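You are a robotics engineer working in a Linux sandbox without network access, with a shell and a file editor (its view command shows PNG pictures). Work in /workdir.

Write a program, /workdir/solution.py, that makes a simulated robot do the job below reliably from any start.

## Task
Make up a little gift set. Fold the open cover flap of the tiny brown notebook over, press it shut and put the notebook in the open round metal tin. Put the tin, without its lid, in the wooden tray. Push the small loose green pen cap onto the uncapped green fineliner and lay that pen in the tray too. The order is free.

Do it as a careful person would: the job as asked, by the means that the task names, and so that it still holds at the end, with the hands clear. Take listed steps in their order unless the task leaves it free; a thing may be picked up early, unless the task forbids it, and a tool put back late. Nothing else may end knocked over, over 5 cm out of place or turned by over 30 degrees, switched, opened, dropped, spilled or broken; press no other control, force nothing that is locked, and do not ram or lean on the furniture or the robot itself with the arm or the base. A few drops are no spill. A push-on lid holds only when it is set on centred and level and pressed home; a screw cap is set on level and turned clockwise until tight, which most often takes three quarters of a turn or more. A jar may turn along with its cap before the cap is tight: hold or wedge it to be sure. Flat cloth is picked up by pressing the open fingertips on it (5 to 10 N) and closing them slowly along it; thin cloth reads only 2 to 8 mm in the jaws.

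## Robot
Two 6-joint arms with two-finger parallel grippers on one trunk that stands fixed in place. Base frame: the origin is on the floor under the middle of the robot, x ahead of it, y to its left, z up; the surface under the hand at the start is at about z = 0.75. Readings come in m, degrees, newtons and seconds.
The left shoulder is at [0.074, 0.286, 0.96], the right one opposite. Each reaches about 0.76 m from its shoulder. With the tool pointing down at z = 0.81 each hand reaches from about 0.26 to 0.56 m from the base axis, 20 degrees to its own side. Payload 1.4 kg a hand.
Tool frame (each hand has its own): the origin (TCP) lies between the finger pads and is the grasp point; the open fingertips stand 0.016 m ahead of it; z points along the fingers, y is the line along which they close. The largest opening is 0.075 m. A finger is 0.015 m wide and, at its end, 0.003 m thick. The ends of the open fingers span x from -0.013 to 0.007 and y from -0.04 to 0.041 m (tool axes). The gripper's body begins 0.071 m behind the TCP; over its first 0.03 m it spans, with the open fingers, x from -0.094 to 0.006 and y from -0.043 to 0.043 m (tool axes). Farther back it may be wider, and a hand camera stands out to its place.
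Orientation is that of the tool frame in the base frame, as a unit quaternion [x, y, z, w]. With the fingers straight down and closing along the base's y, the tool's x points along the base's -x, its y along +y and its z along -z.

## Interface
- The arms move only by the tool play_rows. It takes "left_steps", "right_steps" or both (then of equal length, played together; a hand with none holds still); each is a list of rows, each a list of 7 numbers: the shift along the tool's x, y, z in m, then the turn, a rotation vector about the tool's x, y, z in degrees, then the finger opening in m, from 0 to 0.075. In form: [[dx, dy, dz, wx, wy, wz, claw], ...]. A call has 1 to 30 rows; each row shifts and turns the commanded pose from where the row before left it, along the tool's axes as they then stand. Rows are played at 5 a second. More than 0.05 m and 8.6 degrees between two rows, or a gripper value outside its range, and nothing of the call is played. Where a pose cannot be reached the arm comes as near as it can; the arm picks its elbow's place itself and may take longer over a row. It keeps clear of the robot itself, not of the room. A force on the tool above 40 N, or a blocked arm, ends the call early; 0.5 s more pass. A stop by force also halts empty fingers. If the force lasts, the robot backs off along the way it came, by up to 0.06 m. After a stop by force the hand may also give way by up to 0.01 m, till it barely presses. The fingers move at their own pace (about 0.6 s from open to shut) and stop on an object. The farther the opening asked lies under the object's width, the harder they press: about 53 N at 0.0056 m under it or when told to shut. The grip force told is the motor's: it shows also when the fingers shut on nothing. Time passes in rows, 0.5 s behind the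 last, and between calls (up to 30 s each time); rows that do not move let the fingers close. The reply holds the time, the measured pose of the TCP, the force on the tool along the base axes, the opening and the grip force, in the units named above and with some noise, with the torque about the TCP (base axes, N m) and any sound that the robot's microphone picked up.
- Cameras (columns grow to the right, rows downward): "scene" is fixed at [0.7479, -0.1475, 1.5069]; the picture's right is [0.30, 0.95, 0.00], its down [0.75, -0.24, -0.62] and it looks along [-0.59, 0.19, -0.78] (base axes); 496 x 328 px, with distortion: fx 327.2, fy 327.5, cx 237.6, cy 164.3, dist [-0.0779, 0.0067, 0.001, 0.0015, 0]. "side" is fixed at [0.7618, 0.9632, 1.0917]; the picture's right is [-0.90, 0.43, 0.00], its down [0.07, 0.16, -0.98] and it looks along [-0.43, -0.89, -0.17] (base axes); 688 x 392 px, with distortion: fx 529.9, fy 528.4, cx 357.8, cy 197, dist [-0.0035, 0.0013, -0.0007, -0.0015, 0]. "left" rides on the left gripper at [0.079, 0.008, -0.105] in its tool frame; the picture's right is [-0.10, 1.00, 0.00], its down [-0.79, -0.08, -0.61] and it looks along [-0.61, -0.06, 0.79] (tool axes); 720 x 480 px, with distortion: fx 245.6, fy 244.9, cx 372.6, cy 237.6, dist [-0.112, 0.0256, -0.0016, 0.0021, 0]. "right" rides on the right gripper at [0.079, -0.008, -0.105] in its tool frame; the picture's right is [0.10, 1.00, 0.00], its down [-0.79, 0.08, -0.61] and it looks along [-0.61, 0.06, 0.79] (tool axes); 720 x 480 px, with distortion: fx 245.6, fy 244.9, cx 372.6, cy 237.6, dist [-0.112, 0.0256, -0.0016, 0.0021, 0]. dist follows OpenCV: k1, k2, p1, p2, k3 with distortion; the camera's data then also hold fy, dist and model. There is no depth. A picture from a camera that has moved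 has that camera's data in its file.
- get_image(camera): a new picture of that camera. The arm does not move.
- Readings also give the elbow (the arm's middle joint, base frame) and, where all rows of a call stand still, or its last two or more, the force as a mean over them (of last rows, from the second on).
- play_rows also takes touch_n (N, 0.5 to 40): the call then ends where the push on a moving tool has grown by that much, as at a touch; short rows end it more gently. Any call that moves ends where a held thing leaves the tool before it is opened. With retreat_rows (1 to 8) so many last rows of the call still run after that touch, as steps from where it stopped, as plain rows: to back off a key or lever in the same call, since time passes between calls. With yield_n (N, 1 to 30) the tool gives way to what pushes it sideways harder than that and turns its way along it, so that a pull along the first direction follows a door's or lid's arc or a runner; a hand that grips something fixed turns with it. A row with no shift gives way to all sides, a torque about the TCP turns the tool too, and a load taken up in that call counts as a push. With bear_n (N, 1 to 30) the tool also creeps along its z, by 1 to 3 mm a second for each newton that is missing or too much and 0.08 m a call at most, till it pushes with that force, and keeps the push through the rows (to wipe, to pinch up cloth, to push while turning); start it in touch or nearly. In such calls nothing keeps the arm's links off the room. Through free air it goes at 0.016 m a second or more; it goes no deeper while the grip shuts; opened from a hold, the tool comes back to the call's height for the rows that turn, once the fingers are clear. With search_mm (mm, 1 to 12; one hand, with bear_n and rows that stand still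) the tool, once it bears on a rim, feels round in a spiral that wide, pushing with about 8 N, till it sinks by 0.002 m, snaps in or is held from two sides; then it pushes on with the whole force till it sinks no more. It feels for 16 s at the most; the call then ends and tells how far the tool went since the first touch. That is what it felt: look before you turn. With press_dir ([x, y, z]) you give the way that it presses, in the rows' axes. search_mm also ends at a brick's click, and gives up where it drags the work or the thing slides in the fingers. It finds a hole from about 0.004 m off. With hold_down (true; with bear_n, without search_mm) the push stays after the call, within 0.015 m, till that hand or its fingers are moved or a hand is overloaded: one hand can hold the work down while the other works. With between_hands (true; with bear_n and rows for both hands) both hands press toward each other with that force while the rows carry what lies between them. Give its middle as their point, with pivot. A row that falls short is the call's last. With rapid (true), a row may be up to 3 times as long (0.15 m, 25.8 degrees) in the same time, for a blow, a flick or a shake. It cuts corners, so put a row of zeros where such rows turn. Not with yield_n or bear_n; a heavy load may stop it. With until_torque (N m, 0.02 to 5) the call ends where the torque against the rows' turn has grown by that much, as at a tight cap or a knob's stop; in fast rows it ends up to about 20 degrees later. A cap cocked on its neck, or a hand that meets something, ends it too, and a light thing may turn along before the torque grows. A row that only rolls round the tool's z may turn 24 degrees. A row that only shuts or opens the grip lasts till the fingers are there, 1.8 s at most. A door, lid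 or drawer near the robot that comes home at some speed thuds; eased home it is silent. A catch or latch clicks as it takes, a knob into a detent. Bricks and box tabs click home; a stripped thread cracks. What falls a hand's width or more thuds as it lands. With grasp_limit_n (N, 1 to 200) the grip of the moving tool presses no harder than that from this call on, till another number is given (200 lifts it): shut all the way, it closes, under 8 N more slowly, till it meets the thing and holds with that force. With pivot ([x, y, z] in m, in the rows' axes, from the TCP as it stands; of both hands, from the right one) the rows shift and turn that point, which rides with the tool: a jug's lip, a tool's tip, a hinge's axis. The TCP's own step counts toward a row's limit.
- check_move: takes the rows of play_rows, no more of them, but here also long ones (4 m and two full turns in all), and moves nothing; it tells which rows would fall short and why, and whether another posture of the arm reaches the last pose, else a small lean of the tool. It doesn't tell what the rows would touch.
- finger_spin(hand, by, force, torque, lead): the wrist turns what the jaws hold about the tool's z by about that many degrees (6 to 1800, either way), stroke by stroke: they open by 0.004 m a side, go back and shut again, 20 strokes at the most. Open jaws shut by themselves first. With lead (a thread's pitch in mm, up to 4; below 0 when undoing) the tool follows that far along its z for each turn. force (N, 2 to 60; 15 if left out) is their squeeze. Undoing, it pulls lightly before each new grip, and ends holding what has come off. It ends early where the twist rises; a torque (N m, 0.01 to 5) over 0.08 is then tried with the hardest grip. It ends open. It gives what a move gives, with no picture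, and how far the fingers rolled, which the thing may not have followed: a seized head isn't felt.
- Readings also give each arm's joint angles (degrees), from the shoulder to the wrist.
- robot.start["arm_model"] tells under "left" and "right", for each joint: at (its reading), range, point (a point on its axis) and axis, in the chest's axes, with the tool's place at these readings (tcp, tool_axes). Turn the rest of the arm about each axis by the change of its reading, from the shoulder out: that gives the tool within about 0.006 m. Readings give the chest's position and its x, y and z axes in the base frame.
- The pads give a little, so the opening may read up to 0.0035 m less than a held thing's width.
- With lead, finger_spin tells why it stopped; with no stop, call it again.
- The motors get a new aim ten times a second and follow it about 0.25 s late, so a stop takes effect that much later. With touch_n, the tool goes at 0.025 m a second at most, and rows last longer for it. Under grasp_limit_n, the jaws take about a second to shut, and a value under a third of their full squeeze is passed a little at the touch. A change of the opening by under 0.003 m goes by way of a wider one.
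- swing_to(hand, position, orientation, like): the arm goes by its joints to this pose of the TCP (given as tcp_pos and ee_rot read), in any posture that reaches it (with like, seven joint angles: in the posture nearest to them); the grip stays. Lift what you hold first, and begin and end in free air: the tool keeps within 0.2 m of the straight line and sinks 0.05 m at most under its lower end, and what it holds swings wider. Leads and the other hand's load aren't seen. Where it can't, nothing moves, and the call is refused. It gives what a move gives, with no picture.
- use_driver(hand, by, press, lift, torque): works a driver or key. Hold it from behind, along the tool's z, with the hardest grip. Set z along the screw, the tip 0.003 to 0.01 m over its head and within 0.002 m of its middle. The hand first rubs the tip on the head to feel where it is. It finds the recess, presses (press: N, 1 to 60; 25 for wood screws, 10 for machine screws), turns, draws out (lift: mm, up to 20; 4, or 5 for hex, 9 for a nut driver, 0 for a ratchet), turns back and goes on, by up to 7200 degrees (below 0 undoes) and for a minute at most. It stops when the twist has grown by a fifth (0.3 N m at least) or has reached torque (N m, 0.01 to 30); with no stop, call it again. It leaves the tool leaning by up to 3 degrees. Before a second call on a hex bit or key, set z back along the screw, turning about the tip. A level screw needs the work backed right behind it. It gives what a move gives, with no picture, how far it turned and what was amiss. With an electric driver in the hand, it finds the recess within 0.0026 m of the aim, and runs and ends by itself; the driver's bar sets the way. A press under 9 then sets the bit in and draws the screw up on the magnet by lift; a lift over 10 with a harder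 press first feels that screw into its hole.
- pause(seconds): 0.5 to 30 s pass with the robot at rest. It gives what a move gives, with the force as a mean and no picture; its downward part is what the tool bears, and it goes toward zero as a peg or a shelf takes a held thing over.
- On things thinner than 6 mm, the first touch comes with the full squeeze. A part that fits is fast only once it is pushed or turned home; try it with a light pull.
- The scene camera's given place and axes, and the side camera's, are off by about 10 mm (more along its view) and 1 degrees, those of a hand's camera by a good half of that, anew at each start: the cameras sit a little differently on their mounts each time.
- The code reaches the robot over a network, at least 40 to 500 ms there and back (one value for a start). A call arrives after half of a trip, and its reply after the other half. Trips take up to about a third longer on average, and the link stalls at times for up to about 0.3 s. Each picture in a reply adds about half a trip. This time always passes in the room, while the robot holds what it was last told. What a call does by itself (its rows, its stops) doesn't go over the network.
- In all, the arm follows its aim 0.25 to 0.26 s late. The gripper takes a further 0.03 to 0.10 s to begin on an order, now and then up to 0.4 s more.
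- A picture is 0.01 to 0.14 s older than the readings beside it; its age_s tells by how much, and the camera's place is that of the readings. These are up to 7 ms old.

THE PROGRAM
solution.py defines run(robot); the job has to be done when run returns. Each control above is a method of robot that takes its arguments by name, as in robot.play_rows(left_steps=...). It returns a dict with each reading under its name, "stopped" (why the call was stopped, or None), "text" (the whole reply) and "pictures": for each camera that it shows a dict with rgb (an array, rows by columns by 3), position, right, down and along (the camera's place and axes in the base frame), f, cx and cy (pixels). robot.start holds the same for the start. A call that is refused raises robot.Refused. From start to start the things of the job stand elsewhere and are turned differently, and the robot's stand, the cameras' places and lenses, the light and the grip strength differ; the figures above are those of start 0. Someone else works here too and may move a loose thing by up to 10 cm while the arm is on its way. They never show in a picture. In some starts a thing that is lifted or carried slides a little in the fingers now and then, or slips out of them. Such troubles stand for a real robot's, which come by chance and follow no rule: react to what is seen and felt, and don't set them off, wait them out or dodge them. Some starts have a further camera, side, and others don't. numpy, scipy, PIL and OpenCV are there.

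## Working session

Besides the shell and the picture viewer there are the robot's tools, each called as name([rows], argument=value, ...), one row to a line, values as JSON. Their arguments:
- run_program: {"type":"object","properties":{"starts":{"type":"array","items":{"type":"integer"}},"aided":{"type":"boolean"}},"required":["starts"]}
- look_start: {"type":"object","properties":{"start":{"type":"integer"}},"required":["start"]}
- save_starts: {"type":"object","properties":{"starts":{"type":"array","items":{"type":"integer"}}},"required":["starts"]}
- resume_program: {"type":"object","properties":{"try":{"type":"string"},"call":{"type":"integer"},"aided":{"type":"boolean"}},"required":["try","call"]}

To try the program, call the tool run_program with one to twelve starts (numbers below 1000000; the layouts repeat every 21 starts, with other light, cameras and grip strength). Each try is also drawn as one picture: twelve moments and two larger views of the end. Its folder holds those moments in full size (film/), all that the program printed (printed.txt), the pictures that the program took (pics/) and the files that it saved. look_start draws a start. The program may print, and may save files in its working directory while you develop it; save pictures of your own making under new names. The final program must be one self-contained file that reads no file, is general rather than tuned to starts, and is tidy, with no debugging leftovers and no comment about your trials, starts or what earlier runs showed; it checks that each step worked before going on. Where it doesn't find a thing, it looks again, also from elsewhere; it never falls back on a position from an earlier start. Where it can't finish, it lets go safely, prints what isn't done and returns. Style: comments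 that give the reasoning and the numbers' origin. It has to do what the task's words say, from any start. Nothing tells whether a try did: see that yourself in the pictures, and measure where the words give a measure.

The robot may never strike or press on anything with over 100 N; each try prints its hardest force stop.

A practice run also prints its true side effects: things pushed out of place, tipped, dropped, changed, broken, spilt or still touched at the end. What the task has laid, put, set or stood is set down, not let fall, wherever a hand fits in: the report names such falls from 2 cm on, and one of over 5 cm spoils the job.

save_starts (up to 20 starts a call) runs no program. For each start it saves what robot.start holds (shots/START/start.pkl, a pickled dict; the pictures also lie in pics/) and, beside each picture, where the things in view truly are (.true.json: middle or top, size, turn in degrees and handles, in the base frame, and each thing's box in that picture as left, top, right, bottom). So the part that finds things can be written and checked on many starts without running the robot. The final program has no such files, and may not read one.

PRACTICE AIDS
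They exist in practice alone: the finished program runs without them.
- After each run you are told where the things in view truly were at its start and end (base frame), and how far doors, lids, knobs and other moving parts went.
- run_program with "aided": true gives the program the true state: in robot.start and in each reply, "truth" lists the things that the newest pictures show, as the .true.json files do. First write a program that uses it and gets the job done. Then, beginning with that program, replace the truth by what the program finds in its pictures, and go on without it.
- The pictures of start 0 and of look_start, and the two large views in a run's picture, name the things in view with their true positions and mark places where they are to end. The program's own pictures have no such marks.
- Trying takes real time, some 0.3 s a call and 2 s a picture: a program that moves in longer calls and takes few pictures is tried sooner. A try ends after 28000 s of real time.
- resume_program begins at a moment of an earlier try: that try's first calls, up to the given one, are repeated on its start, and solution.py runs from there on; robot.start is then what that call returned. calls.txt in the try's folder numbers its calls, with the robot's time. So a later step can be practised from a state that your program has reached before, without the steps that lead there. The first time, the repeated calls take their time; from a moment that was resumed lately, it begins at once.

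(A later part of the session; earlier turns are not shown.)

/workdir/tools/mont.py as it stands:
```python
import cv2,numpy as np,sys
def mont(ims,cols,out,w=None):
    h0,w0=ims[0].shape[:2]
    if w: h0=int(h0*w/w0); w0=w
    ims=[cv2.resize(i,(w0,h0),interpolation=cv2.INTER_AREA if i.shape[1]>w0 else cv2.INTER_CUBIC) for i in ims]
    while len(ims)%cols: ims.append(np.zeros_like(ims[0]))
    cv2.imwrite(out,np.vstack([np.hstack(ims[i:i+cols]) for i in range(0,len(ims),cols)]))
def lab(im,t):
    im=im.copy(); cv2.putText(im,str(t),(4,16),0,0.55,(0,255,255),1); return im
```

View /workdir/v/a.png

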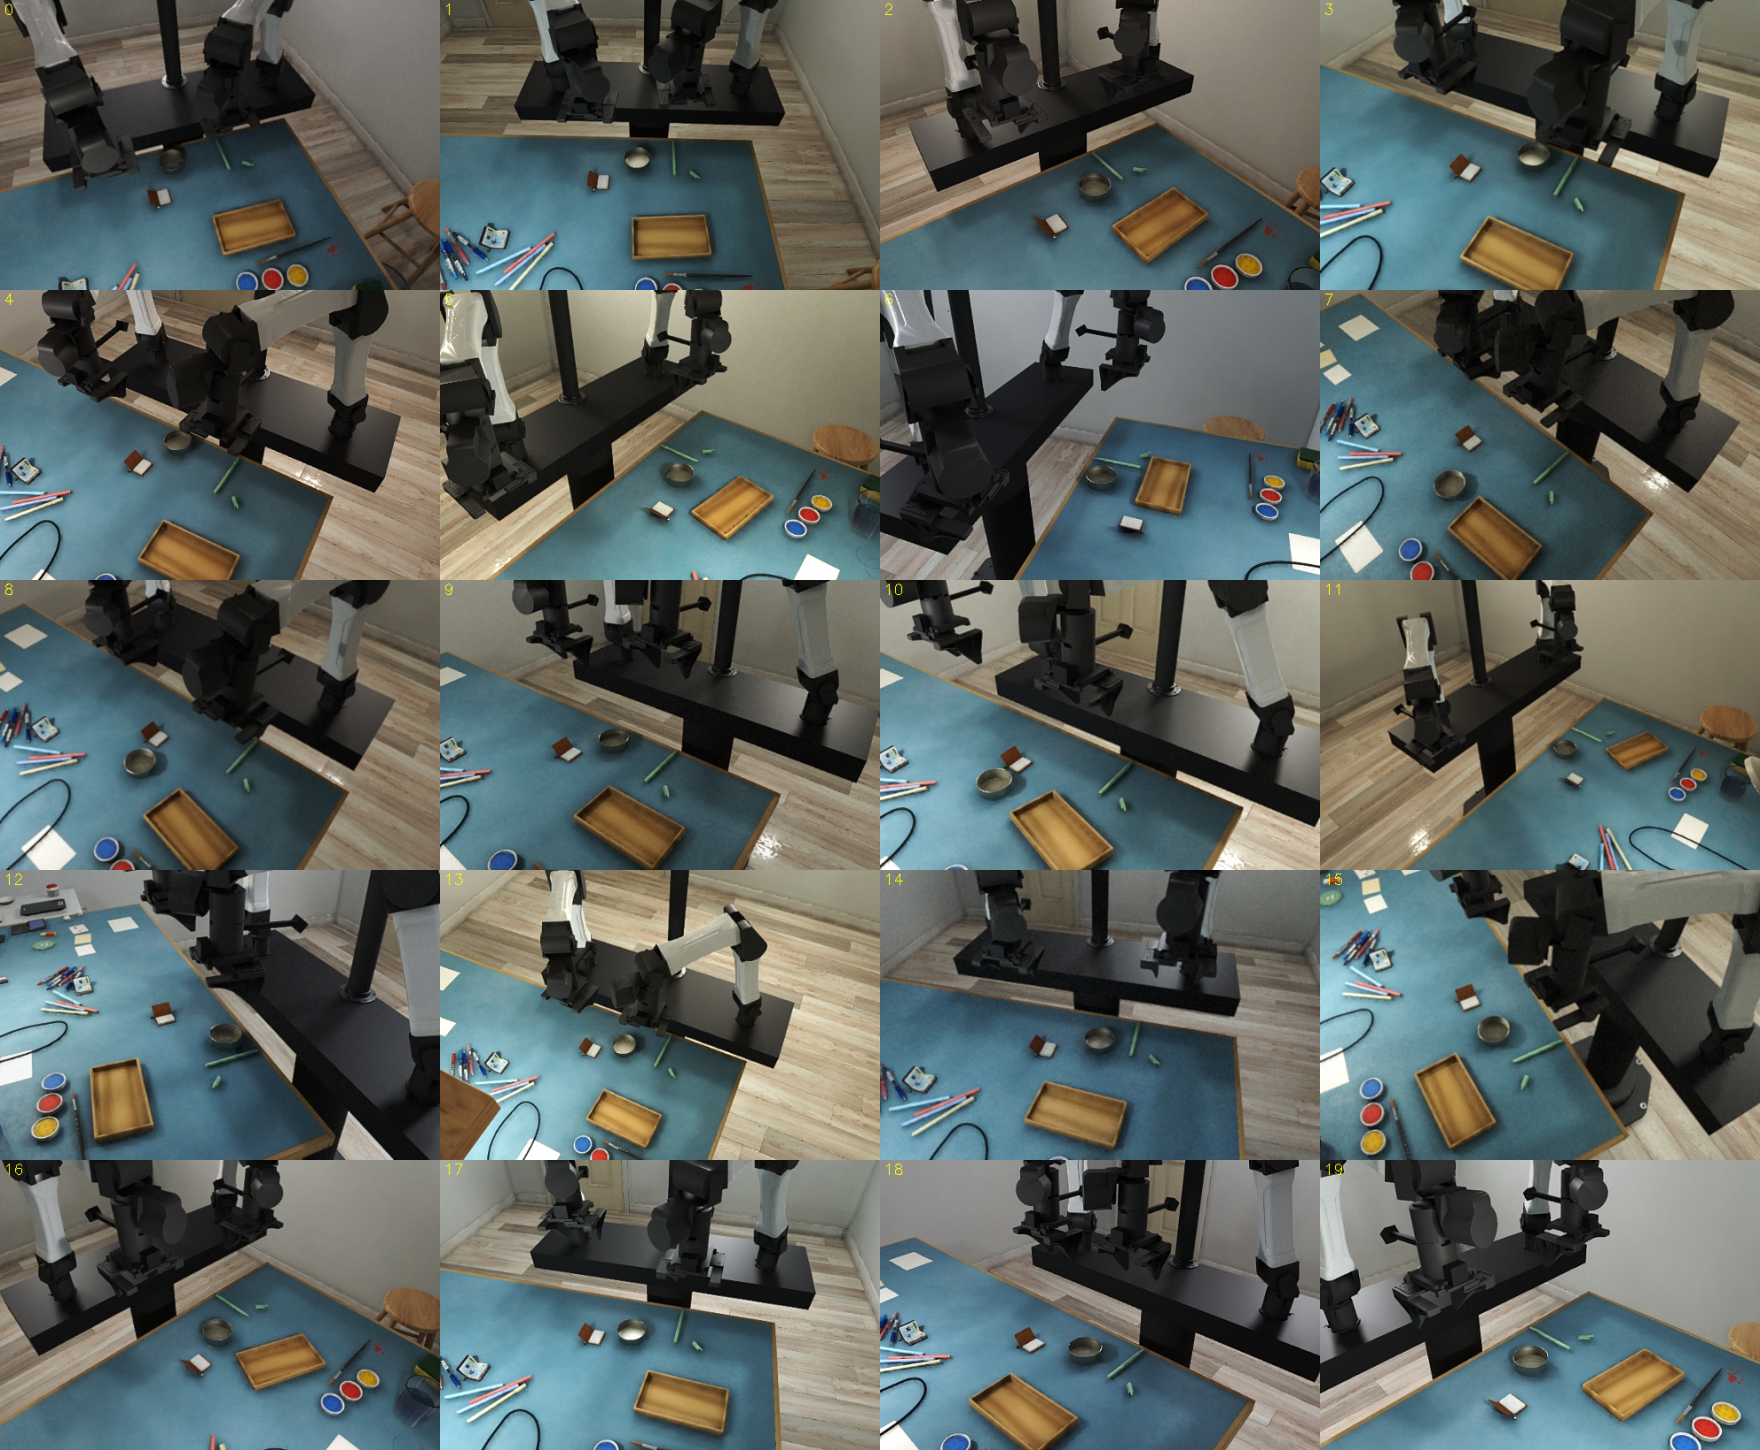

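View /workdir/v/b.png

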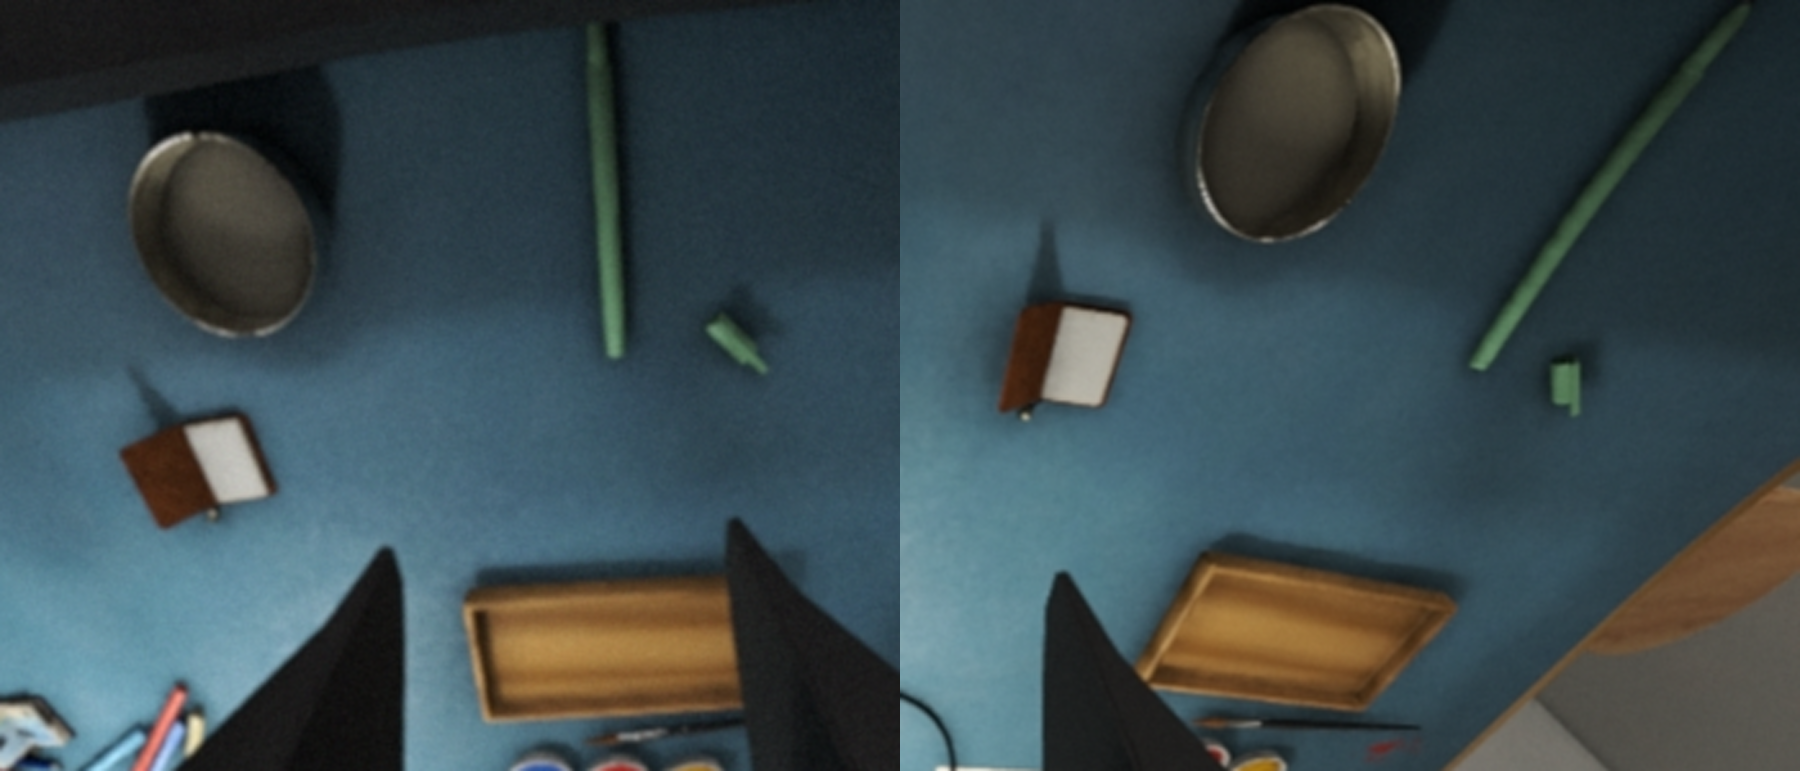

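```bash
cd /workdir; cat > solution.py <<'E'
import numpy as np, time, os, sys
def run(robot):
    print(os.getcwd(), os.listdir('.'), [a for a in dir(robot) if not a.startswith('_')])
    print(robot.start.keys())
    def show(r,full=False):
        if full: print(r['text']); print(list(r.keys()), list(r['pictures']))
        else: print(r['t'], r['left_tcp_pos'], r['left_ee_rot'], r['left_force'], r['left_gripper_width'], r['stopped'], list(r['pictures']))
    t=time.time()
    r=robot.play_rows(left_steps=[[-0.02,0.02,0.02,0,0,0,0.075]]*4); show(r,True); print(time.time()-t)
    for i in range(2):
        r=robot.play_rows(left_steps=[[0,0,0,0,0,0,0.075]]*2); show(r)
    for i in range(4):
        r=robot.play_rows(left_steps=[[0,0.002,0,0,0,0,0.075]]); show(r)
    for i in range(6):
        r=robot.play_rows(left_steps=[[0,-0.002,0,0,0,0,0.075]]); show(r)
    for i in range(6):
        r=robot.play_rows(left_steps=[[0,0,-0.002,0,0,0,0.075]]); show(r)
    for i in range(6):
        r=robot.play_rows(left_steps=[[0,0,0.002,0,0,0,0.075]]); show(r)
    t=time.time()
    r=robot.get_image(camera='left'); print(r['text'], r.keys(), time.time()-t)
    print(r.get('truth'))
    r=robot.check_move(left_steps=[[-0.5,0,0,0,0,0,0.075]]); print(r)
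    r=robot.play_rows(left_steps=[[0,0.005,0.02,0,0,0,0.03]]*4); show(r)
    r=robot.get_image(camera='left')
    r=robot.play_rows(left_steps=[[0,0,0,0,0,0,0.0]]*4); show(r)
    r=robot.get_image(camera='left')
    r=robot.pause(seconds=0.5); show(r,True)
E
```

```text
(no output)
```

run_program(starts=[1], aided=true)

```text
start 1: the program ran to its end; ended at 30 s after 32 calls; force stops 0; side effects: none; picture: runs/003_start1/film.png
truly, at the start (base frame, m): tiny notebook cover middle [0.37, -0.163, 0.764], turned to 131.4 degrees (shut 0.0, open 180.0); tiny notebook middle [0.37, -0.134, 0.753], turned -90.0 degrees; round tin middle [0.293, -0.035, 0.764], turned -34.0 degrees; wooden display tray middle [0.534, 0.061, 0.759], turned -87.0 degrees; fineliner pen middle [0.269, 0.08, 0.755], turned -90.0 degrees; eighth tiny notebook leaf middle [0.37, -0.134, 0.756], turned to 0.0 degrees (shut 0.0, open 180.0); tiny notebook charm middle [0.401, -0.156, 0.755], turned to 0.0 degrees (shut -70.0, open 70.0); pen cap middle [0.341, 0.141, 0.756], turned -45.0 degrees; pen cap middle [0.575, -0.256, 0.756], turned -123.0 degrees; pen cap middle [0.578, -0.275, 0.756], turned -134.0 degrees; fineliner pen middle [0.584, -0.297, 0.755], turned 45.0 degrees; pen cap middle [0.583, -0.316, 0.756], turned -150.0 degrees; twelfth tiny sketchbook leaf middle [0.555, -0.387, 0.759], turned to 6.8 degrees (shut 0.0, open 180.0); tiny sketchbook middle [0.555, -0.386, 0.753], turned -89.0 degrees; fineliner pen middle [0.622, -0.287, 0.755], turned -123.0 degrees; thirteenth tiny sketchbook leaf middle [0.555, -0.41, 0.769], turned to 111.0 degrees (shut 0.0, open 180.0)
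truly, at the end (base frame, m): tiny notebook cover middle [0.37, -0.163, 0.764], turned to 131.4 degrees (shut 0.0, open 180.0); tiny notebook middle [0.37, -0.134, 0.753], turned -90.0 degrees; round tin middle [0.293, -0.035, 0.764], turned -34.0 degrees; wooden display tray middle [0.534, 0.061, 0.759], turned -87.0 degrees; fineliner pen middle [0.269, 0.08, 0.755], turned -90.0 degrees; pen cap middle [0.341, 0.141, 0.756], turned -45.0 degrees; eighth tiny notebook leaf middle [0.37, -0.134, 0.756], turned to 0.0 degrees (shut 0.0, open 180.0); seventh tiny notebook leaf middle [0.37, -0.134, 0.755], turned to 0.0 degrees (shut 0.0, open 180.0); sixth tiny notebook leaf middle [0.37, -0.134, 0.755], turned to 0.0 degrees (shut 0.0, open 180.0); fifth tiny notebook leaf middle [0.37, -0.134, 0.754], turned to 0.0 degrees (shut 0.0, open 180.0); fourth tiny notebook leaf middle [0.37, -0.134, 0.754], turned to 0.0 degrees (shut 0.0, open 180.0); third tiny notebook leaf middle [0.37, -0.134, 0.753], turned to 0.0 degrees (shut 0.0, open 180.0); second tiny notebook leaf middle [0.37, -0.134, 0.753], turned to 0.0 degrees (shut 0.0, open 180.0); first tiny notebook leaf middle [0.37, -0.134, 0.752], turned to 0.0 degrees (shut 0.0, open 180.0); tiny notebook charm middle [0.401, -0.156, 0.755], turned to 0.0 degrees (shut -70.0, open 70.0); art brush middle [0.63, 0.15, 0.755], turned -90.0 degrees
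truly, parts that move: tiny notebook cover turns from 0 (shut) to 180 (open) degrees: 131.4 at the start, 131.4 to 131.4 on the way, 131.4 at the end; eighth tiny notebook leaf turns from 0 (shut) to 180 (open) degrees: 0 at the start, 0 to 0 on the way, 0 at the end; tiny notebook charm turns from -70 (shut) to 70 (open) degrees: 0 at the start, 0 to 0 on the way, 0 at the end; twelfth tiny sketchbook leaf turns from 0 (shut) to 180 (open) degrees: 6.8 at the start, 6.8 to 6.8 on the way, 6.8 at the end; thirteenth tiny sketchbook leaf turns from 0 (shut) to 180 (open) degrees: 111 at the start, 111 to 111 on the way, 111 at the end; fifth tiny notebook leaf turns from 0 (shut) to 180 (open) degrees: 0 at the start, 0 to 0 on the way, 0 at the end; seventh tiny notebook leaf turns from 0 (shut) to 180 (open) degrees: 0 at the start, 0 to 0 on the way, 0 at the end; sixth tiny notebook leaf turns from 0 (shut) to 180 (open) degrees: 0 at the start, 0 to 0 on the way, 0 at the end
56, 0.755], 'moves': 'turns', 'axis': [-0.69, -0.72, 0.0], 'pivot': [0.396, -0.152, 0.755], 'now': 0.0, 'shut_open': [-70.0, 70.0]}, {'name': 'art brush', 'centre': [0.63, 0.15, 0.755], 'size': [0.225, 0.009, 0.01], 'yaw': -90.0, 'tilt': 0, 'foot_top_z': [0.75, 0.76]}, {'name': 'pen cap', 'centre': [0.575, -0.256, 0.756], 'size': [0.011, 0.011, 0.037], 'yaw': -123.0, 'tilt': 90, 'foot_top_z': [0.75, 0.761]}, {'name': 'pen cap', 'centre': [0.578, -0.275, 0.756], 'size': [0.01, 0.012, 0.037], 'yaw': -134.0, 'tilt': 90, 'foot_top_z': [0.75, 0.762]}, {'name': 'paint dish', 'centre': [0.677, 0.062, 0.757], 'size': [0.052, 0.051, 0.014], 'yaw': -90.0, 'tilt': 0, 'foot_top_z': [0.75, 0.764]}, {'name': 'paint dish', 'centre': [0.689, 0.124, 0.757], 'size': [0.052, 0.051, 0.014], 'yaw': -90.0, 'tilt': 0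, 'foot_top_z': [0.75, 0.764]}, {'name': 'fineliner pen', 'centre': [0.584, -0.297, 0.755], 'size': [0.009, 0.009, 0.145], 'yaw': 45.0, 'tilt': 90, 'foot_top_z': [0.75, 0.76]}, {'name': 'paint dish', 'centre': [0.665, 0.0, 0.757], 'size': [0.052, 0.051, 0.014], 'yaw': -90.0, 'tilt': 0, 'foot_top_z': [0.75, 0.764]}], 'pictures': {}}
26.1 [0.3419, 0.167, 0.8393] [0.001, 1.0, -0.006, 0.004] [0.8, -0.1, 1.2] 0.0296 None []
28.1 [0.3423, 0.1674, 0.8392] [0.0, 1.0, -0.006, 0.004] [0.0, -0.2, 1.3] 0.0 None []
t: 29.6
left_tcp_pos: [0.3423, 0.1675, 0.8391]
left_ee_rot: [0.0, 1.0, -0.006, 0.004]
left_force: [-0.4, -0.4, 1.4]
left_mean force: [0.03, -0.4, 1.19]
left_ft_torque: [0.06, 0.02, 0.0]
left_gripper_width: 0.0
left_gripper_force: 38.7
left_joint angles: [21.9, 24.2, 0.0, 108.2, 46.9, 89.6, 21.9]
left_elbow: [0.179, 0.252, 1.201]
right_tcp_pos: [0.2952, -0.1528, 0.9681]
right_ee_rot: [0.002, 1.0, -0.003, -0.006]
right_force: [0.0, -0.4, 0.0]
right_mean force: [0.21, -0.05, -0.21]
right_ft_torque: [-0.03, 0.02, 0.0]
right_gripper_width: 0.0751
right_gripper_force: 0.0
right_joint angles: [27.7, 10.2, 0.0, 96.3, 74.3, 89.9, 27.9]
right_elbow: [0.119, -0.2689, 1.22]
chest position: [-0.0002, -0.0, 0.9599]
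chest axes: [[1.0, 0.0, 0.0], [0.0, 1.0, 0.0], [0.0, 0.0, 1.0]]
['stopped', 'text', 't', 'left_tcp_pos', 'left_ee_rot', 'left_force', 'left_mean force', 'left_ft_torque', 'left_gripper_width', 'left_gripper_force', 'left_joint angles', 'left_elbow', 'right_tcp_pos', 'right_ee_rot', 'right_force', 'right_mean force', 'right_ft_torque', 'right_gripper_width', 'right_gripper_force', 'right_joint angles', 'right_elbow', 'chest position', 'chest axes', 'truth', 'pictures'] []
```

```bash
cd /workdir; ls runs/003_start1 runs/003_start1/*/; cut -c1-420 runs/003_start1/printed.txt | head -80 | grep -v -E "^(right|chest)"; head -5 runs/003_start1/calls.txt
```

```text
runs/003_start1:
calls.txt
film
film.png
pics
printed.txt
solution.py

runs/003_start1/film/:
00_0s.png
01_6s.png
02_6s.png
03_11s.png
04_11s.png
05_17s.png
06_17s.png
07_22s.png
08_22s.png
09_28s.png
10_28s.png
11_30s.png

runs/003_start1/pics/:
000_left.json
000_left.png
000_right.json
000_right.png
000_scene.json
000_scene.png
000_side.json
000_side.png
030_left.json
030_left.png
033_left.json
033_left.png
036_left.json
036_left.png
/workdir/runs/003_start1 ['.link', 'solution.py', 'printed.txt', 'pics'] ['Refused', 'start']
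dict_keys(['stopped', 'text', 't', 'left_tcp_pos', 'left_ee_rot', 'left_force', 'left_ft_torque', 'left_gripper_width', 'left_gripper_force', 'left_joint angles', 'left_elbow', 'right_tcp_pos', 'right_ee_rot', 'right_force', 'right_ft_torque', 'right_gripper_width', 'right_gripper_force', 'right_joint angles', 'right_elbow', 'chest position', 'chest axes', 'truth', 'pictures', 'arm_model'])
t: 1.4
left_tcp_pos: [0.3414, 0.1516, 0.9188]
left_ee_rot: [0.0, 1.0, -0.006, 0.003]
left_force: [-1.5, 0.2, 1.9]
left_ft_torque: [0.05, 0.05, 0.04]
left_gripper_width: 0.0751
left_gripper_force: 0.1
left_joint angles: [24.3, 19.4, 0.0, 95.8, 64.2, 89.5, 24.3]
left_elbow: [0.1582, 0.2558, 1.2089]
left joints allow a turn about the tool's z of: [150.0, -90.0]
['stopped', 'text', 't', 'left_tcp_pos', 'left_ee_rot', 'left_force', 'left_ft_torque', 'left_gripper_width', 'left_gripper_force', 'left_joint angles', 'left_elbow', 'right_tcp_pos', 'right_ee_rot', 'right_force', 'right_ft_torque', 'right_gripper_width', 'right_gripper_force', 'right_joint angles', 'right_elbow', "left joints allow a turn about the tool's z of", 'chest position', 'chest axes', 'truth', 'pictures'] 
0.8468773365020752
2.6 [0.3414, 0.1518, 0.9188] [0.0, 1.0, -0.006, 0.003] [-0.2, -0.9, 0.8] 0.0751 None []
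3.7 [0.3413, 0.1518, 0.9188] [0.0, 1.0, -0.006, 0.003] [-0.5, -0.2, 1.9] 0.0751 None []
4.7 [0.3414, 0.1533, 0.9185] [0.001, 1.0, -0.006, 0.002] [0.4, -1.3, 0.8] 0.0751 None []
5.6 [0.3416, 0.1558, 0.9176] [0.001, 1.0, -0.005, 0.001] [1.1, -0.2, 2.1] 0.0751 None []
6.5 [0.3411, 0.159, 0.9169] [0.001, 1.0, -0.004, -0.001] [-1.2, -0.5, 0.3] 0.0751 None []
7.4 [0.3415, 0.1603, 0.9168] [0.001, 1.0, -0.004, -0.001] [5.7, -2.8, 0.2] 0.0751 None []
8.3 [0.3412, 0.16, 0.9165] [0.001, 1.0, -0.004, -0.002] [-1.6, 0.1, 0.5] 0.0751 None []
9.3 [0.341, 0.1589, 0.9167] [0.003, 1.0, -0.005, -0.001] [4.3, -0.1, 0.5] 0.0751 None []
10.2 [0.3408, 0.1586, 0.9167] [0.003, 1.0, -0.004, -0.002] [-2.7, 1.3, -1.1] 0.0751 None []
11.1 [0.3402, 0.157, 0.9169] [0.002, 1.0, -0.004, -0.002] [-3.2, 1.2, -1.7] 0.0751 None []
12.0 [0.3392, 0.1546, 0.9169] [0.003, 1.0, -0.005, -0.002] [-3.2, 1.8, -0.6] 0.0751 None []
12.9 [0.3407, 0.1524, 0.9176] [0.002, 1.0, -0.005, 0.001] [-1.8, 1.5, -1.4] 0.0751 None []
13.8 [0.3409, 0.1526, 0.9186] [0.002, 1.0, -0.004, 0.0] [-3.1, 2.8, -1.7] 0.0751 None []
14.8 [0.3414, 0.1519, 0.9206] [0.002, 1.0, -0.005, 0.001] [-3.5, 2.0, -1.3] 0.0751 None []
15.8 [0.3416, 0.1517, 0.9223] [0.002, 1.0, -0.005, 0.001] [-3.0, 2.5, -0.4] 0.0751 None []
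16.7 [0.3406, 0.1521, 0.9234] [0.002, 1.0, -0.004, -0.002] [-2.1, 1.7, -2.6] 0.0751 None []
17.6 [0.34, 0.1521, 0.9252] [0.002, 1.0, -0.004, -0.004] [-0.9, 1.8, -1.0] 0.0751 None []
18.6 [0.3408, 0.152, 0.927] [0.002, 1.0, -0.003, -0.003] [-2.0, 2.5, -1.9] 0.0751 None []
19.5 [0.341, 0.1517, 0.9269] [0.002, 1.0, -0.003, -0.002] [0.2, 1.0, 0.1] 0.0751 None []
20.4 [0.3418, 0.1513, 0.9268] [0.002, 1.0, -0.004, 0.0] [0.5, 0.3, 0.9] 0.0751 None []
21.3 [0.3422, 0.1511, 0.9258] [0.002, 1.0, -0.005, 0.001] [1.0, -0.2, 0.8] 0.0751 None []
22.2 [0.3413, 0.1513, 0.9231] [0.002, 1.0, -0.005, 0.0] [-3.1, 2.1, 0.2] 0.0751 None []
23.2 [0.3423, 0.1509, 0.9226] [0.002, 1.0, -0.005, 0.002] [-0.8, 2.0, 1.3] 0.0751 None []
24.1 [0.342, 0.1506, 0.9208] [0.002, 1.0, -0.005, 0.002] [-1.2, 0.5, 1.0] 0.0751 None []
taken dict_keys(['stopped', 'text', 'taken', 'truth', 'pictures']) 0.8752472400665283
[{'name': 'tiny notebook cover', 'centre': [0.37, -0.163, 0.764], 'handles': [[0.37, -0.174, 0.777]], 'moves': 'turns', 'axis': [1.0, 0.0, 0.0], 'pivot': [0.37, -0.15, 0.754], 'now': 131.4, 'shut_open': [0.0, 180.0]}, {'name': 'tiny notebook', 'centre': [0.37, -0.134, 0.753], 'size': [0.038, 0.053, 0.005], 'yaw': -90.0, 'tilt': 0, 'foot_top_z': [0.75, 0.755]}, {'name': 'round tin', 'centre': [0.293, -0.035, 0.764], '
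{'stopped': None, 'text': 'left hand would fall short: row 1 (row 1: joint 4 at its end (1 is at the shoulder); short by 0.361 m and 0.0 degrees; no clear posture reaches the last pose from here)', 'left hand would fall short': 'row 1 (row 1: joint 4 at its end (1 is at the shoulder); short by 0.361 m and 0.0 degrees; no clear posture reaches the last pose from here)', 'truth': [{'name': 'tiny notebook cover', 'centr
26.1 [0.3419, 0.167, 0.8393] [0.001, 1.0, -0.006, 0.004] [0.8, -0.1, 1.2] 0.0296 None []
28.1 [0.3423, 0.1674, 0.8392] [0.0, 1.0, -0.006, 0.004] [0.0, -0.2, 1.3] 0.0 None []
t: 29.6
left_tcp_pos: [0.3423, 0.1675, 0.8391]
left_ee_rot: [0.0, 1.0, -0.006, 0.004]
left_force: [-0.4, -0.4, 1.4]
left_mean force: [0.03, -0.4, 1.19]
left_ft_torque: [0.06, 0.02, 0.0]
left_gripper_width: 0.0
left_gripper_force: 38.7
left_joint angles: [21.9, 24.2, 0.0, 108.2, 46.9, 89.6, 21.9]
left_elbow: [0.179, 0.252, 1.201]
['stopped', 'text', 't', 'left_tcp_pos', 'left_ee_rot', 'left_force', 'left_mean force', 'left_ft_torque', 'left_gripper_width', 'left_gripper_force', 'left_joint angles', 'left_elbow', 'right_tcp_pos', 'right_ee_rot', 'right_force', 'right_mean force', 'right_ft_torque', 'right_gripper_width', 'right_gripper_force', 'right_joint angles', 'right_elbow', 'chest position', 'chest axes', 'truth', 'pictures'] []
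1 1.4 s play_rows
2 2.6 s play_rows
3 3.7 s play_rows
4 4.7 s play_rows
5 5.6 s play_rows
```

View /workdir/runs/003_start1/film.png

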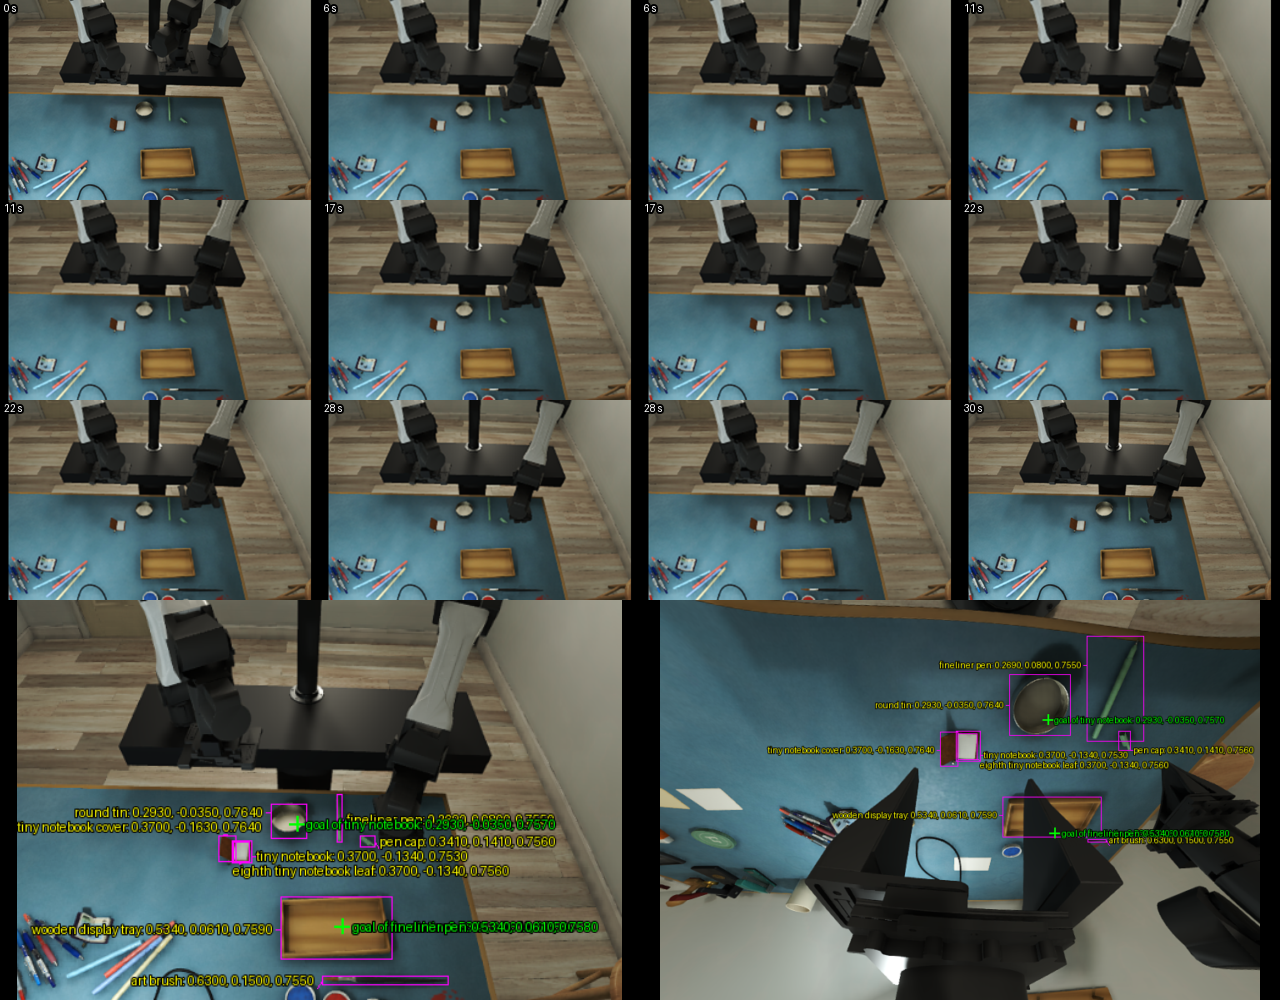

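```bash
cd /workdir; python3 - <<'E'
import sys; sys.path.insert(0,'tools')
from mont import *
a=[cv2.imread(f'runs/003_start1/pics/{n}_left.png') for n in ('033','036')]
mont(a+[i[120:280,230:470] for i in a],2,'v/a.png',w=720)
E
cat runs/003_start1/pics/036_left.json
```

```text
{"position": [0.262, 0.1754, 0.9444], "right": [0.0968, 0.9953, -0.0107], "down": [0.7827, -0.0695, 0.6186], "along": [0.6148, -0.0683, -0.7857], "f": 245.6, "cx": 372.6, "cy": 237.6, "fy": 244.9, "dist": [-0.112, 0.0256, -0.0016, 0.0021, 0], "model": "radial", "age_s": 0.112}
```

View /workdir/v/a.png

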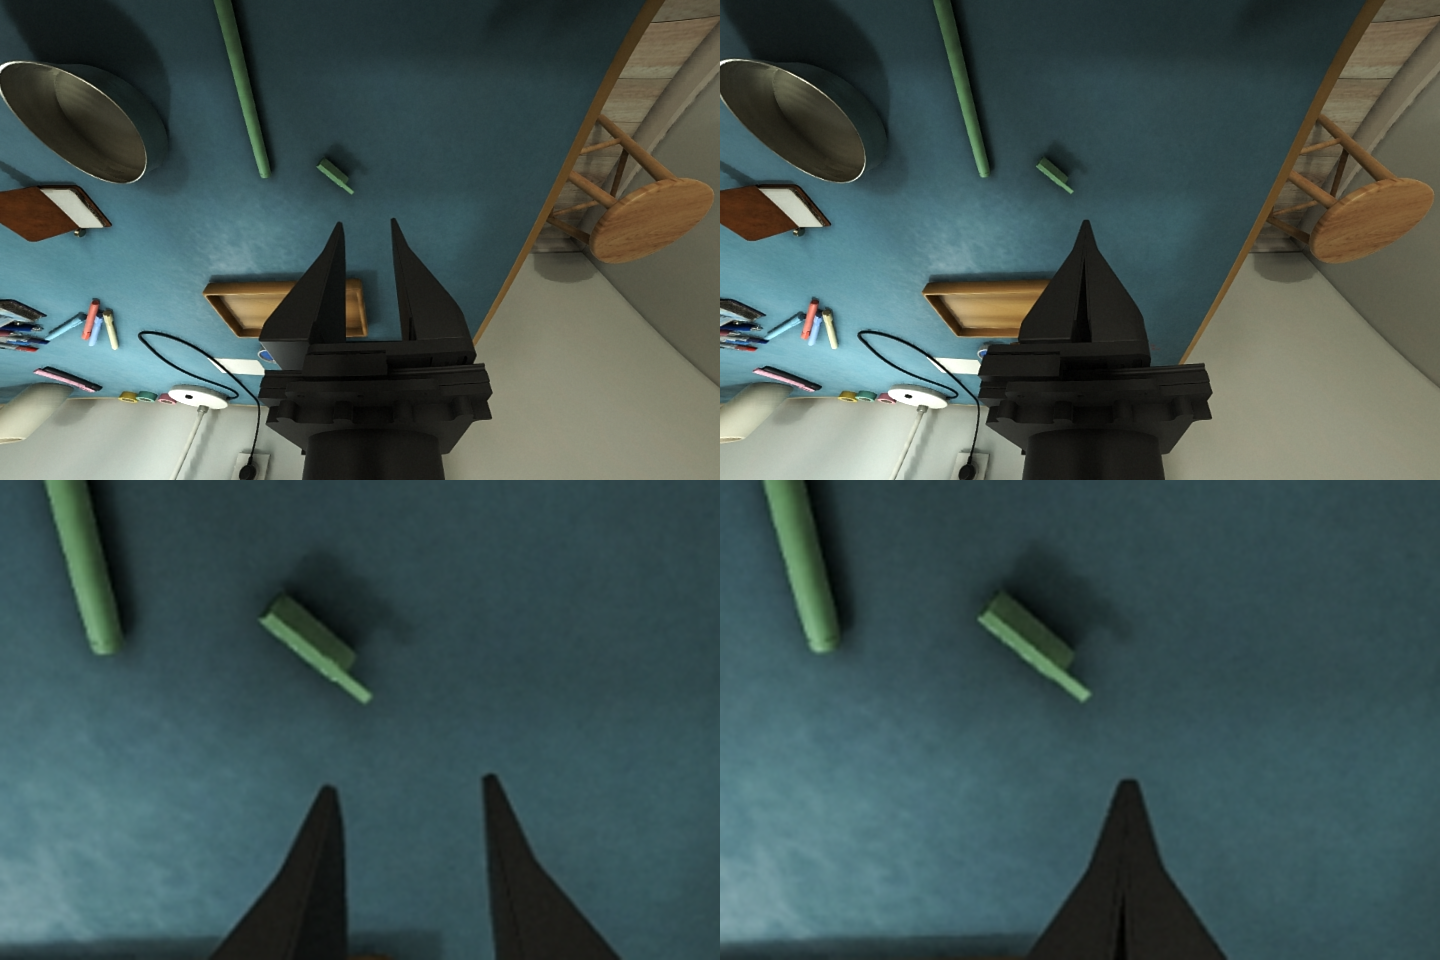

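```bash
cd /workdir; mkdir -p src; cat > src/lib0.py <<'E'
import numpy as np, cv2, time, pickle
from scipy.spatial.transform import Rotation as Rot
np.set_printoptions(precision=4, suppress=True, linewidth=160)
def rv(v): return Rot.from_rotvec(v).as_matrix()
def rlog(R): return Rot.from_matrix(R).as_rotvec()
def unit(v): v=np.asarray(v,float); return v/np.linalg.norm(v)
DOWN=np.diag([-1.,1.,-1.])
def down(yaw=0,pitch=0,roll=0):
    """pitch>0: fingers point away from the camera side (camera gets lower)"""
    return rv([0,0,np.radians(yaw)])@rv([np.radians(roll),0,0])@rv([0,-np.radians(pitch),0])@DOWN
class Kin:
    def __init__(s,m,chest):
        k=[0,1,3,4,5,6]
        s.at=np.radians(m['at'])[k]; s.rng=np.radians(m['range'])[k]
        s.pt=np.array(m['point'])[k]+chest; s.ax=np.array([unit(m['axis'][i]) for i in k])
        s.p0=np.array(m['tcp'])+chest; s.R0=Rot.from_matrix(np.array(m['tool_axes']).T).as_matrix()
    def fk(s,q,full=False):
        R=np.eye(3); t=np.zeros(3); P=[];A=[]
        for i in range(6):
            P.append(R@s.pt[i]+t); A.append(R@s.ax[i])
            Q=cv2.Rodrigues(s.ax[i]*(q[i]-s.at[i]))[0]
            t=t+R@(s.pt[i]-Q@s.pt[i]); R=R@Q
        if full: return R@s.p0+t,R@s.R0,np.array(P),np.array(A)
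        return R@s.p0+t,R@s.R0
    def ik(s,p,R,q,margin=0.03):
        q=np.array(q,float)
        for _ in range(60):
            p1,R1,P,A=s.fk(q,True)
            e=np.r_[p-p1,0.2*rlog(R@R1.T)]
            if np.linalg.norm(e)<1e-5: break
            J=np.vstack([np.cross(A,p1-P).T,0.2*A.T])
            d=np.linalg.solve(J.T@J+1e-4*np.eye(6),J.T@e)
            d*=min(1,0.4/np.abs(d).max())
            q=np.clip(q+d,s.rng[:,0]+margin,s.rng[:,1]-margin)
        return q,np.linalg.norm(e)
class Arm:
    def __init__(s,w,name):
        s.w=w; s.name=name; s.cp=s.p.copy(); s.cR=s.R.copy(); s.grip=0.075
    @property
    def p(s): return np.array(s.w.r[s.name+'_tcp_pos'])
    @property
    def R(s): return Rot.from_quat(s.w.r[s.name+'_ee_rot']).as_matrix()
    @property
    def q(s): return np.radians(s.w.r[s.name+'_joint angles'])[[0,1,3,4,5,6]]
    @property
    def F(s): return np.array(s.w.r.get(s.name+'_mean force',s.w.r[s.name+'_force']))
    @property
    def width(s): return s.w.r[s.name+'_gripper_width']
    def rows(s,p,R,step=0.03,turn=8,n=1):
        p=np.array(p,float); w=rlog(s.cR.T@R)
        n=max(n,int(np.ceil(np.linalg.norm(p-s.cp)/step)),int(np.ceil(np.degrees(np.linalg.norm(w))/turn)))
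        out=[]
        for i in range(n):
            Ri=s.cR@rv(w*i/n)
            out.append([float(x) for x in (*(Ri.T@(p-s.cp)/n),*np.degrees(w/n),s.grip)])
        s.cp=p; s.cR=R
        return out
    def play(s,rows,**kw):
        for i in range(0,len(rows),30):
            r=s.w.call('play_rows',**{s.name+'_steps':rows[i:i+30]},**kw)
            if r['stopped']: break
        return r
    def go(s,p=None,R=None,grip=None,step=0.03,turn=8,n=1,hold=0,**kw):
        if grip is not None: s.grip=grip
        rows=s.rows(s.cp if p is None else p,s.cR if R is None else R,step,turn,n)
        return s.play(rows+[[0,0,0,0,0,0,s.grip]]*hold,**kw)
    def show(s,tag=''):
        print(tag,s.name,'t',s.w.r['t'],'p',s.p,'lag mm',np.round(1000*(s.p-s.cp),1),'deg',np.round(np.degrees(rlog(s.R@s.cR.T)),1),'F',s.F,'w',s.width,s.w.r[s.name+'_gripper_force'])
KNOWN=('_tcp_pos','_ee_rot','_force','mean force','_ft_torque','_gripper_width','_joint angles','_elbow','z of')
class World:
    def __init__(s,robot):
        s.robot=robot; s.r=robot.start; s.L=Arm(s,'left'); s.Rt=Arm(s,'right'); s.n=0; s.truth=robot.start.get('truth'); s.calls=0
    def call(s,f,**kw):
        r=getattr(s.robot,f)(**kw); s.r=r; s.calls+=1
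        ex={k:v for k,v in r.items() if not k.endswith(KNOWN) and k not in('text','t','truth','pictures','chest position','chest axes') and v is not None}
        if ex: print('   call',s.calls,ex)
        s.truth=r.get('truth')
        return r
    def pic(s,cam,tag=''):
        r=s.robot.get_image(camera=cam); s.calls+=1; p=r['pictures'][cam]; s.truth=r.get('truth')
        s.n+=1
        pickle.dump(dict(pic=p,cam=cam,tag=tag,truth=s.truth,r={k:v for k,v in s.r.items() if k not in('pictures','truth')}),open(f'v{s.n:03d}_{cam}_{tag}.pkl','wb'))
        return p
    def true(s,name,near=None):
        c=[t for t in s.truth if t['name']==name]
        if near is not None: c=[t for t in c if np.linalg.norm(np.array(t['centre'])-near)<0.3]
        return max(c,key=lambda t:t['centre'][1]) if c else None
E
cat > src/e1.py <<'E'
def run(robot):
    w=World(robot); L,R=w.L,w.Rt
    cap=np.array(w.true('pen cap')['centre']); pen=np.array(w.true('fineliner pen')['centre']); nb=np.array(w.true('tiny notebook')['centre'])
    def look(A,tgt,yaw,pitch,dist,ang,tag):
        Rm=down(yaw,pitch)
        d=Rm@np.array([-np.sin(np.radians(ang)),0,np.cos(np.radians(ang))])
        p=tgt-d*dist-Rm@np.array([0.079,0,-0.105])
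        print(tag,p)
        A.go([*A.cp[:2],0.88]); A.go([*p[:2],0.88],Rm); A.go(p,hold=1); A.show(); w.pic(A.name,tag)
    R.go([0.3,-0.3,0.95])
    look(L,cap,-45,25,0.09,5,'capside')
    look(L,cap,-110,30,0.085,10,'capmouth')
    look(L,cap,10,25,0.09,5,'capback')
    look(L,pen+[-0.055,0,0],-60,25,0.095,3,'pentip')
    L.go([*L.cp[:2],0.92]); L.go([0.3,0.3,0.95],down())
    look(R,nb,0,25,0.10,5,'nb')
    look(R,nb,70,25,0.11,5,'nb2')
    R.go([*R.cp[:2],0.92])
E
cat src/lib0.py src/e1.py > solution.py
cat > tools/pv.py <<'E'
import sys,glob,pickle,cv2,numpy as np
sys.path.insert(0,'/workdir/tools')
from mont import *
def load(run,pat='*'):
    out=[]
    for f in sorted(glob.glob(f'/workdir/runs/{run}_*/v{pat}.pkl')):
        d=pickle.load(open(f,'rb')); d['file']=f; d['name']=f.split('/')[-1][:-4]; d['bgr']=d['pic']['rgb'][:,:,::-1].copy(); out.append(d)
    return out
if __name__=='__main__':
    run=sys.argv[1]; pat=sys.argv[2]; cols=int(sys.argv[3]); w=int(sys.argv[4])
    ims=[]
    for d in load(run,pat):
        im=d['bgr']
        if len(sys.argv)>5:
            x0,y0,x1,y1=map(int,sys.argv[5].split(',')); im=im[y0:y1,x0:x1]
        im=cv2.resize(im,(w,int(w*im.shape[0]/im.shape[1])),interpolation=cv2.INTER_CUBIC if w>im.shape[1] else cv2.INTER_AREA)
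        ims.append(lab(im,d['name']))
    mont(ims,cols,'/workdir/v/a.png')
E
```

```text
(no output)
```

run_program(starts=[7], aided=true)

```text
start 7: the program ran to its end; ended at 42 s after 28 calls; force stops 0; side effects: none; picture: runs/004_start7/film.png
truly, at the start (base frame, m): tiny notebook cover middle [0.42, -0.113, 0.764], turned to 131.4 degrees (shut 0.0, open 180.0); tiny notebook middle [0.42, -0.084, 0.753], turned -90.0 degrees; round tin middle [0.549, -0.014, 0.764], turned -150.0 degrees; wooden display tray middle [0.561, 0.164, 0.759], turned -85.0 degrees; fineliner pen middle [0.319, 0.13, 0.755], turned -90.0 degrees; eighth tiny notebook leaf middle [0.42, -0.084, 0.756], turned to 0.0 degrees (shut 0.0, open 180.0); pen cap middle [0.391, 0.191, 0.756], turned -45.0 degrees; tiny notebook charm middle [0.451, -0.106, 0.755], turned to 0.0 degrees (shut -70.0, open 70.0); pen cap middle [0.625, -0.206, 0.756], turned -123.0 degrees; pen cap middle [0.628, -0.225, 0.756], turned -134.0 degrees; fineliner pen middle [0.634, -0.247, 0.755], turned 45.0 degrees; pen cap middle [0.633, -0.266, 0.756], turned -150.0 degrees; twelfth tiny sketchbook leaf middle [0.605, -0.337, 0.759], turned to 6.8 degrees (shut 0.0, open 180.0); tiny sketchbook middle [0.605, -0.336, 0.753], turned -89.0 degrees; thirteenth tiny sketchbook leaf middle [0.605, -0.36, 0.769], turned to 111.0 degrees (shut 0.0, open 180.0); art brush middle [0.68, 0.2, 0.755], turned -90.0 degrees
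truly, at the end (base frame, m): tiny notebook cover middle [0.42, -0.113, 0.764], turned to 131.4 degrees (shut 0.0, open 180.0); tiny notebook middle [0.42, -0.084, 0.753], turned -90.0 degrees; round tin middle [0.549, -0.014, 0.764], turned -150.0 degrees; wooden display tray middle [0.561, 0.164, 0.759], turned -85.0 degrees; fineliner pen middle [0.319, 0.13, 0.755], turned -90.0 degrees; eighth tiny notebook leaf middle [0.42, -0.084, 0.756], turned to 0.0 degrees (shut 0.0, open 180.0); tiny notebook charm middle [0.451, -0.106, 0.755], turned to 0.0 degrees (shut -70.0, open 70.0); pen cap middle [0.391, 0.191, 0.756], turned -45.0 degrees; pen cap middle [0.625, -0.206, 0.756], turned -123.0 degrees; pen cap middle [0.628, -0.225, 0.756], turned -134.0 degrees; fineliner pen middle [0.634, -0.247, 0.755], turned 45.0 degrees; paint dish middle [0.715, 0.05, 0.757], turned -90.0 degrees; pen cap middle [0.633, -0.266, 0.756], turned -150.0 degrees; fineliner pen middle [0.672, -0.237, 0.755], turned -123.0 degrees; paint dish middle [0.727, 0.112, 0.757], turned -90.0 degrees; art brush middle [0.68, 0.2, 0.755], turned -90.0 degrees
truly, parts that move: tiny notebook cover turns from 0 (shut) to 180 (open) degrees: 131.4 at the start, 131.4 to 131.4 on the way, 131.4 at the end; eighth tiny notebook leaf turns from 0 (shut) to 180 (open) degrees: 0 at the start, 0 to 0 on the way, 0 at the end; tiny notebook charm turns from -70 (shut) to 70 (open) degrees: 0 at the start, 0 to 0 on the way, 0 at the end; twelfth tiny sketchbook leaf turns from 0 (shut) to 180 (open) degrees: 6.8 at the start, 6.8 to 6.8 on the way, 6.8 at the end; thirteenth tiny sketchbook leaf turns from 0 (shut) to 180 (open) degrees: 111 at the start, 111 to 111 on the way, 111 at the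 end; tiny sketchbook cover turns from 0 (shut) to 180 (open) degrees: 126.2 at the start, 126.2 to 126.2 on the way, 126.2 at the end; fifth tiny notebook leaf turns from 0 (shut) to 180 (open) degrees: 0 at the start, 0 to 0 on the way, 0 at the end; third tiny notebook leaf turns from 0 (shut) to 180 (open) degrees: 0 at the start, 0 to 0 on the way, 0 at the end
capside [0.4412 0.1408 0.7722]
 left t 7.1 p [0.4418 0.1399 0.7782] lag mm [ 0.6 -0.9  6. ] deg [ 0.1 -0.7  0.1] F [ 0.4 -0.5  2.2] w 0.075 0.0
capmouth [0.3683 0.1287 0.7697]
 left t 12.7 p [0.3714 0.1295 0.775 ] lag mm [3.1 0.8 5.3] deg [-0.1 -0.3  0.4] F [-1.7  0.   5.4] w 0.075 0.1
capback [0.4609 0.2033 0.7722]
 left t 19.7 p [0.4609 0.2005 0.7784] lag mm [ 0.  -2.8  6.2] deg [-0.1 -0.4 -0.8] F [1.3 0.4 1.7] w 0.075 0.1
pentip [0.2997 0.0682 0.7771]
 left t 25.3 p [0.2999 0.0669 0.7811] lag mm [ 0.2 -1.3  4. ] deg [-0.4 -0.2  0.1] F [-0.8  0.1  2.1] w 0.075 0.1
nb [ 0.486  -0.084   0.7778]
 right t 35.0 p [ 0.4888 -0.0818  0.7841] lag mm [2.8 2.2 6.3] deg [ 0.6 -0.7  0. ] F [-0.1 -0.1  1.4] w 0.075 0.0
nb2 [ 0.4409 -0.0267  0.7865]
 right t 40.5 p [ 0.4443 -0.0264  0.7927] lag mm [3.4 0.3 6.2] deg [ 0.1 -0.6 -0.7] F [0.5 0.7 1.3] w 0.075 0.1
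```

```bash
cd /workdir; python3 tools/pv.py 004 '*' 2 800 220,0,520,200
```

```text
(no output)
```

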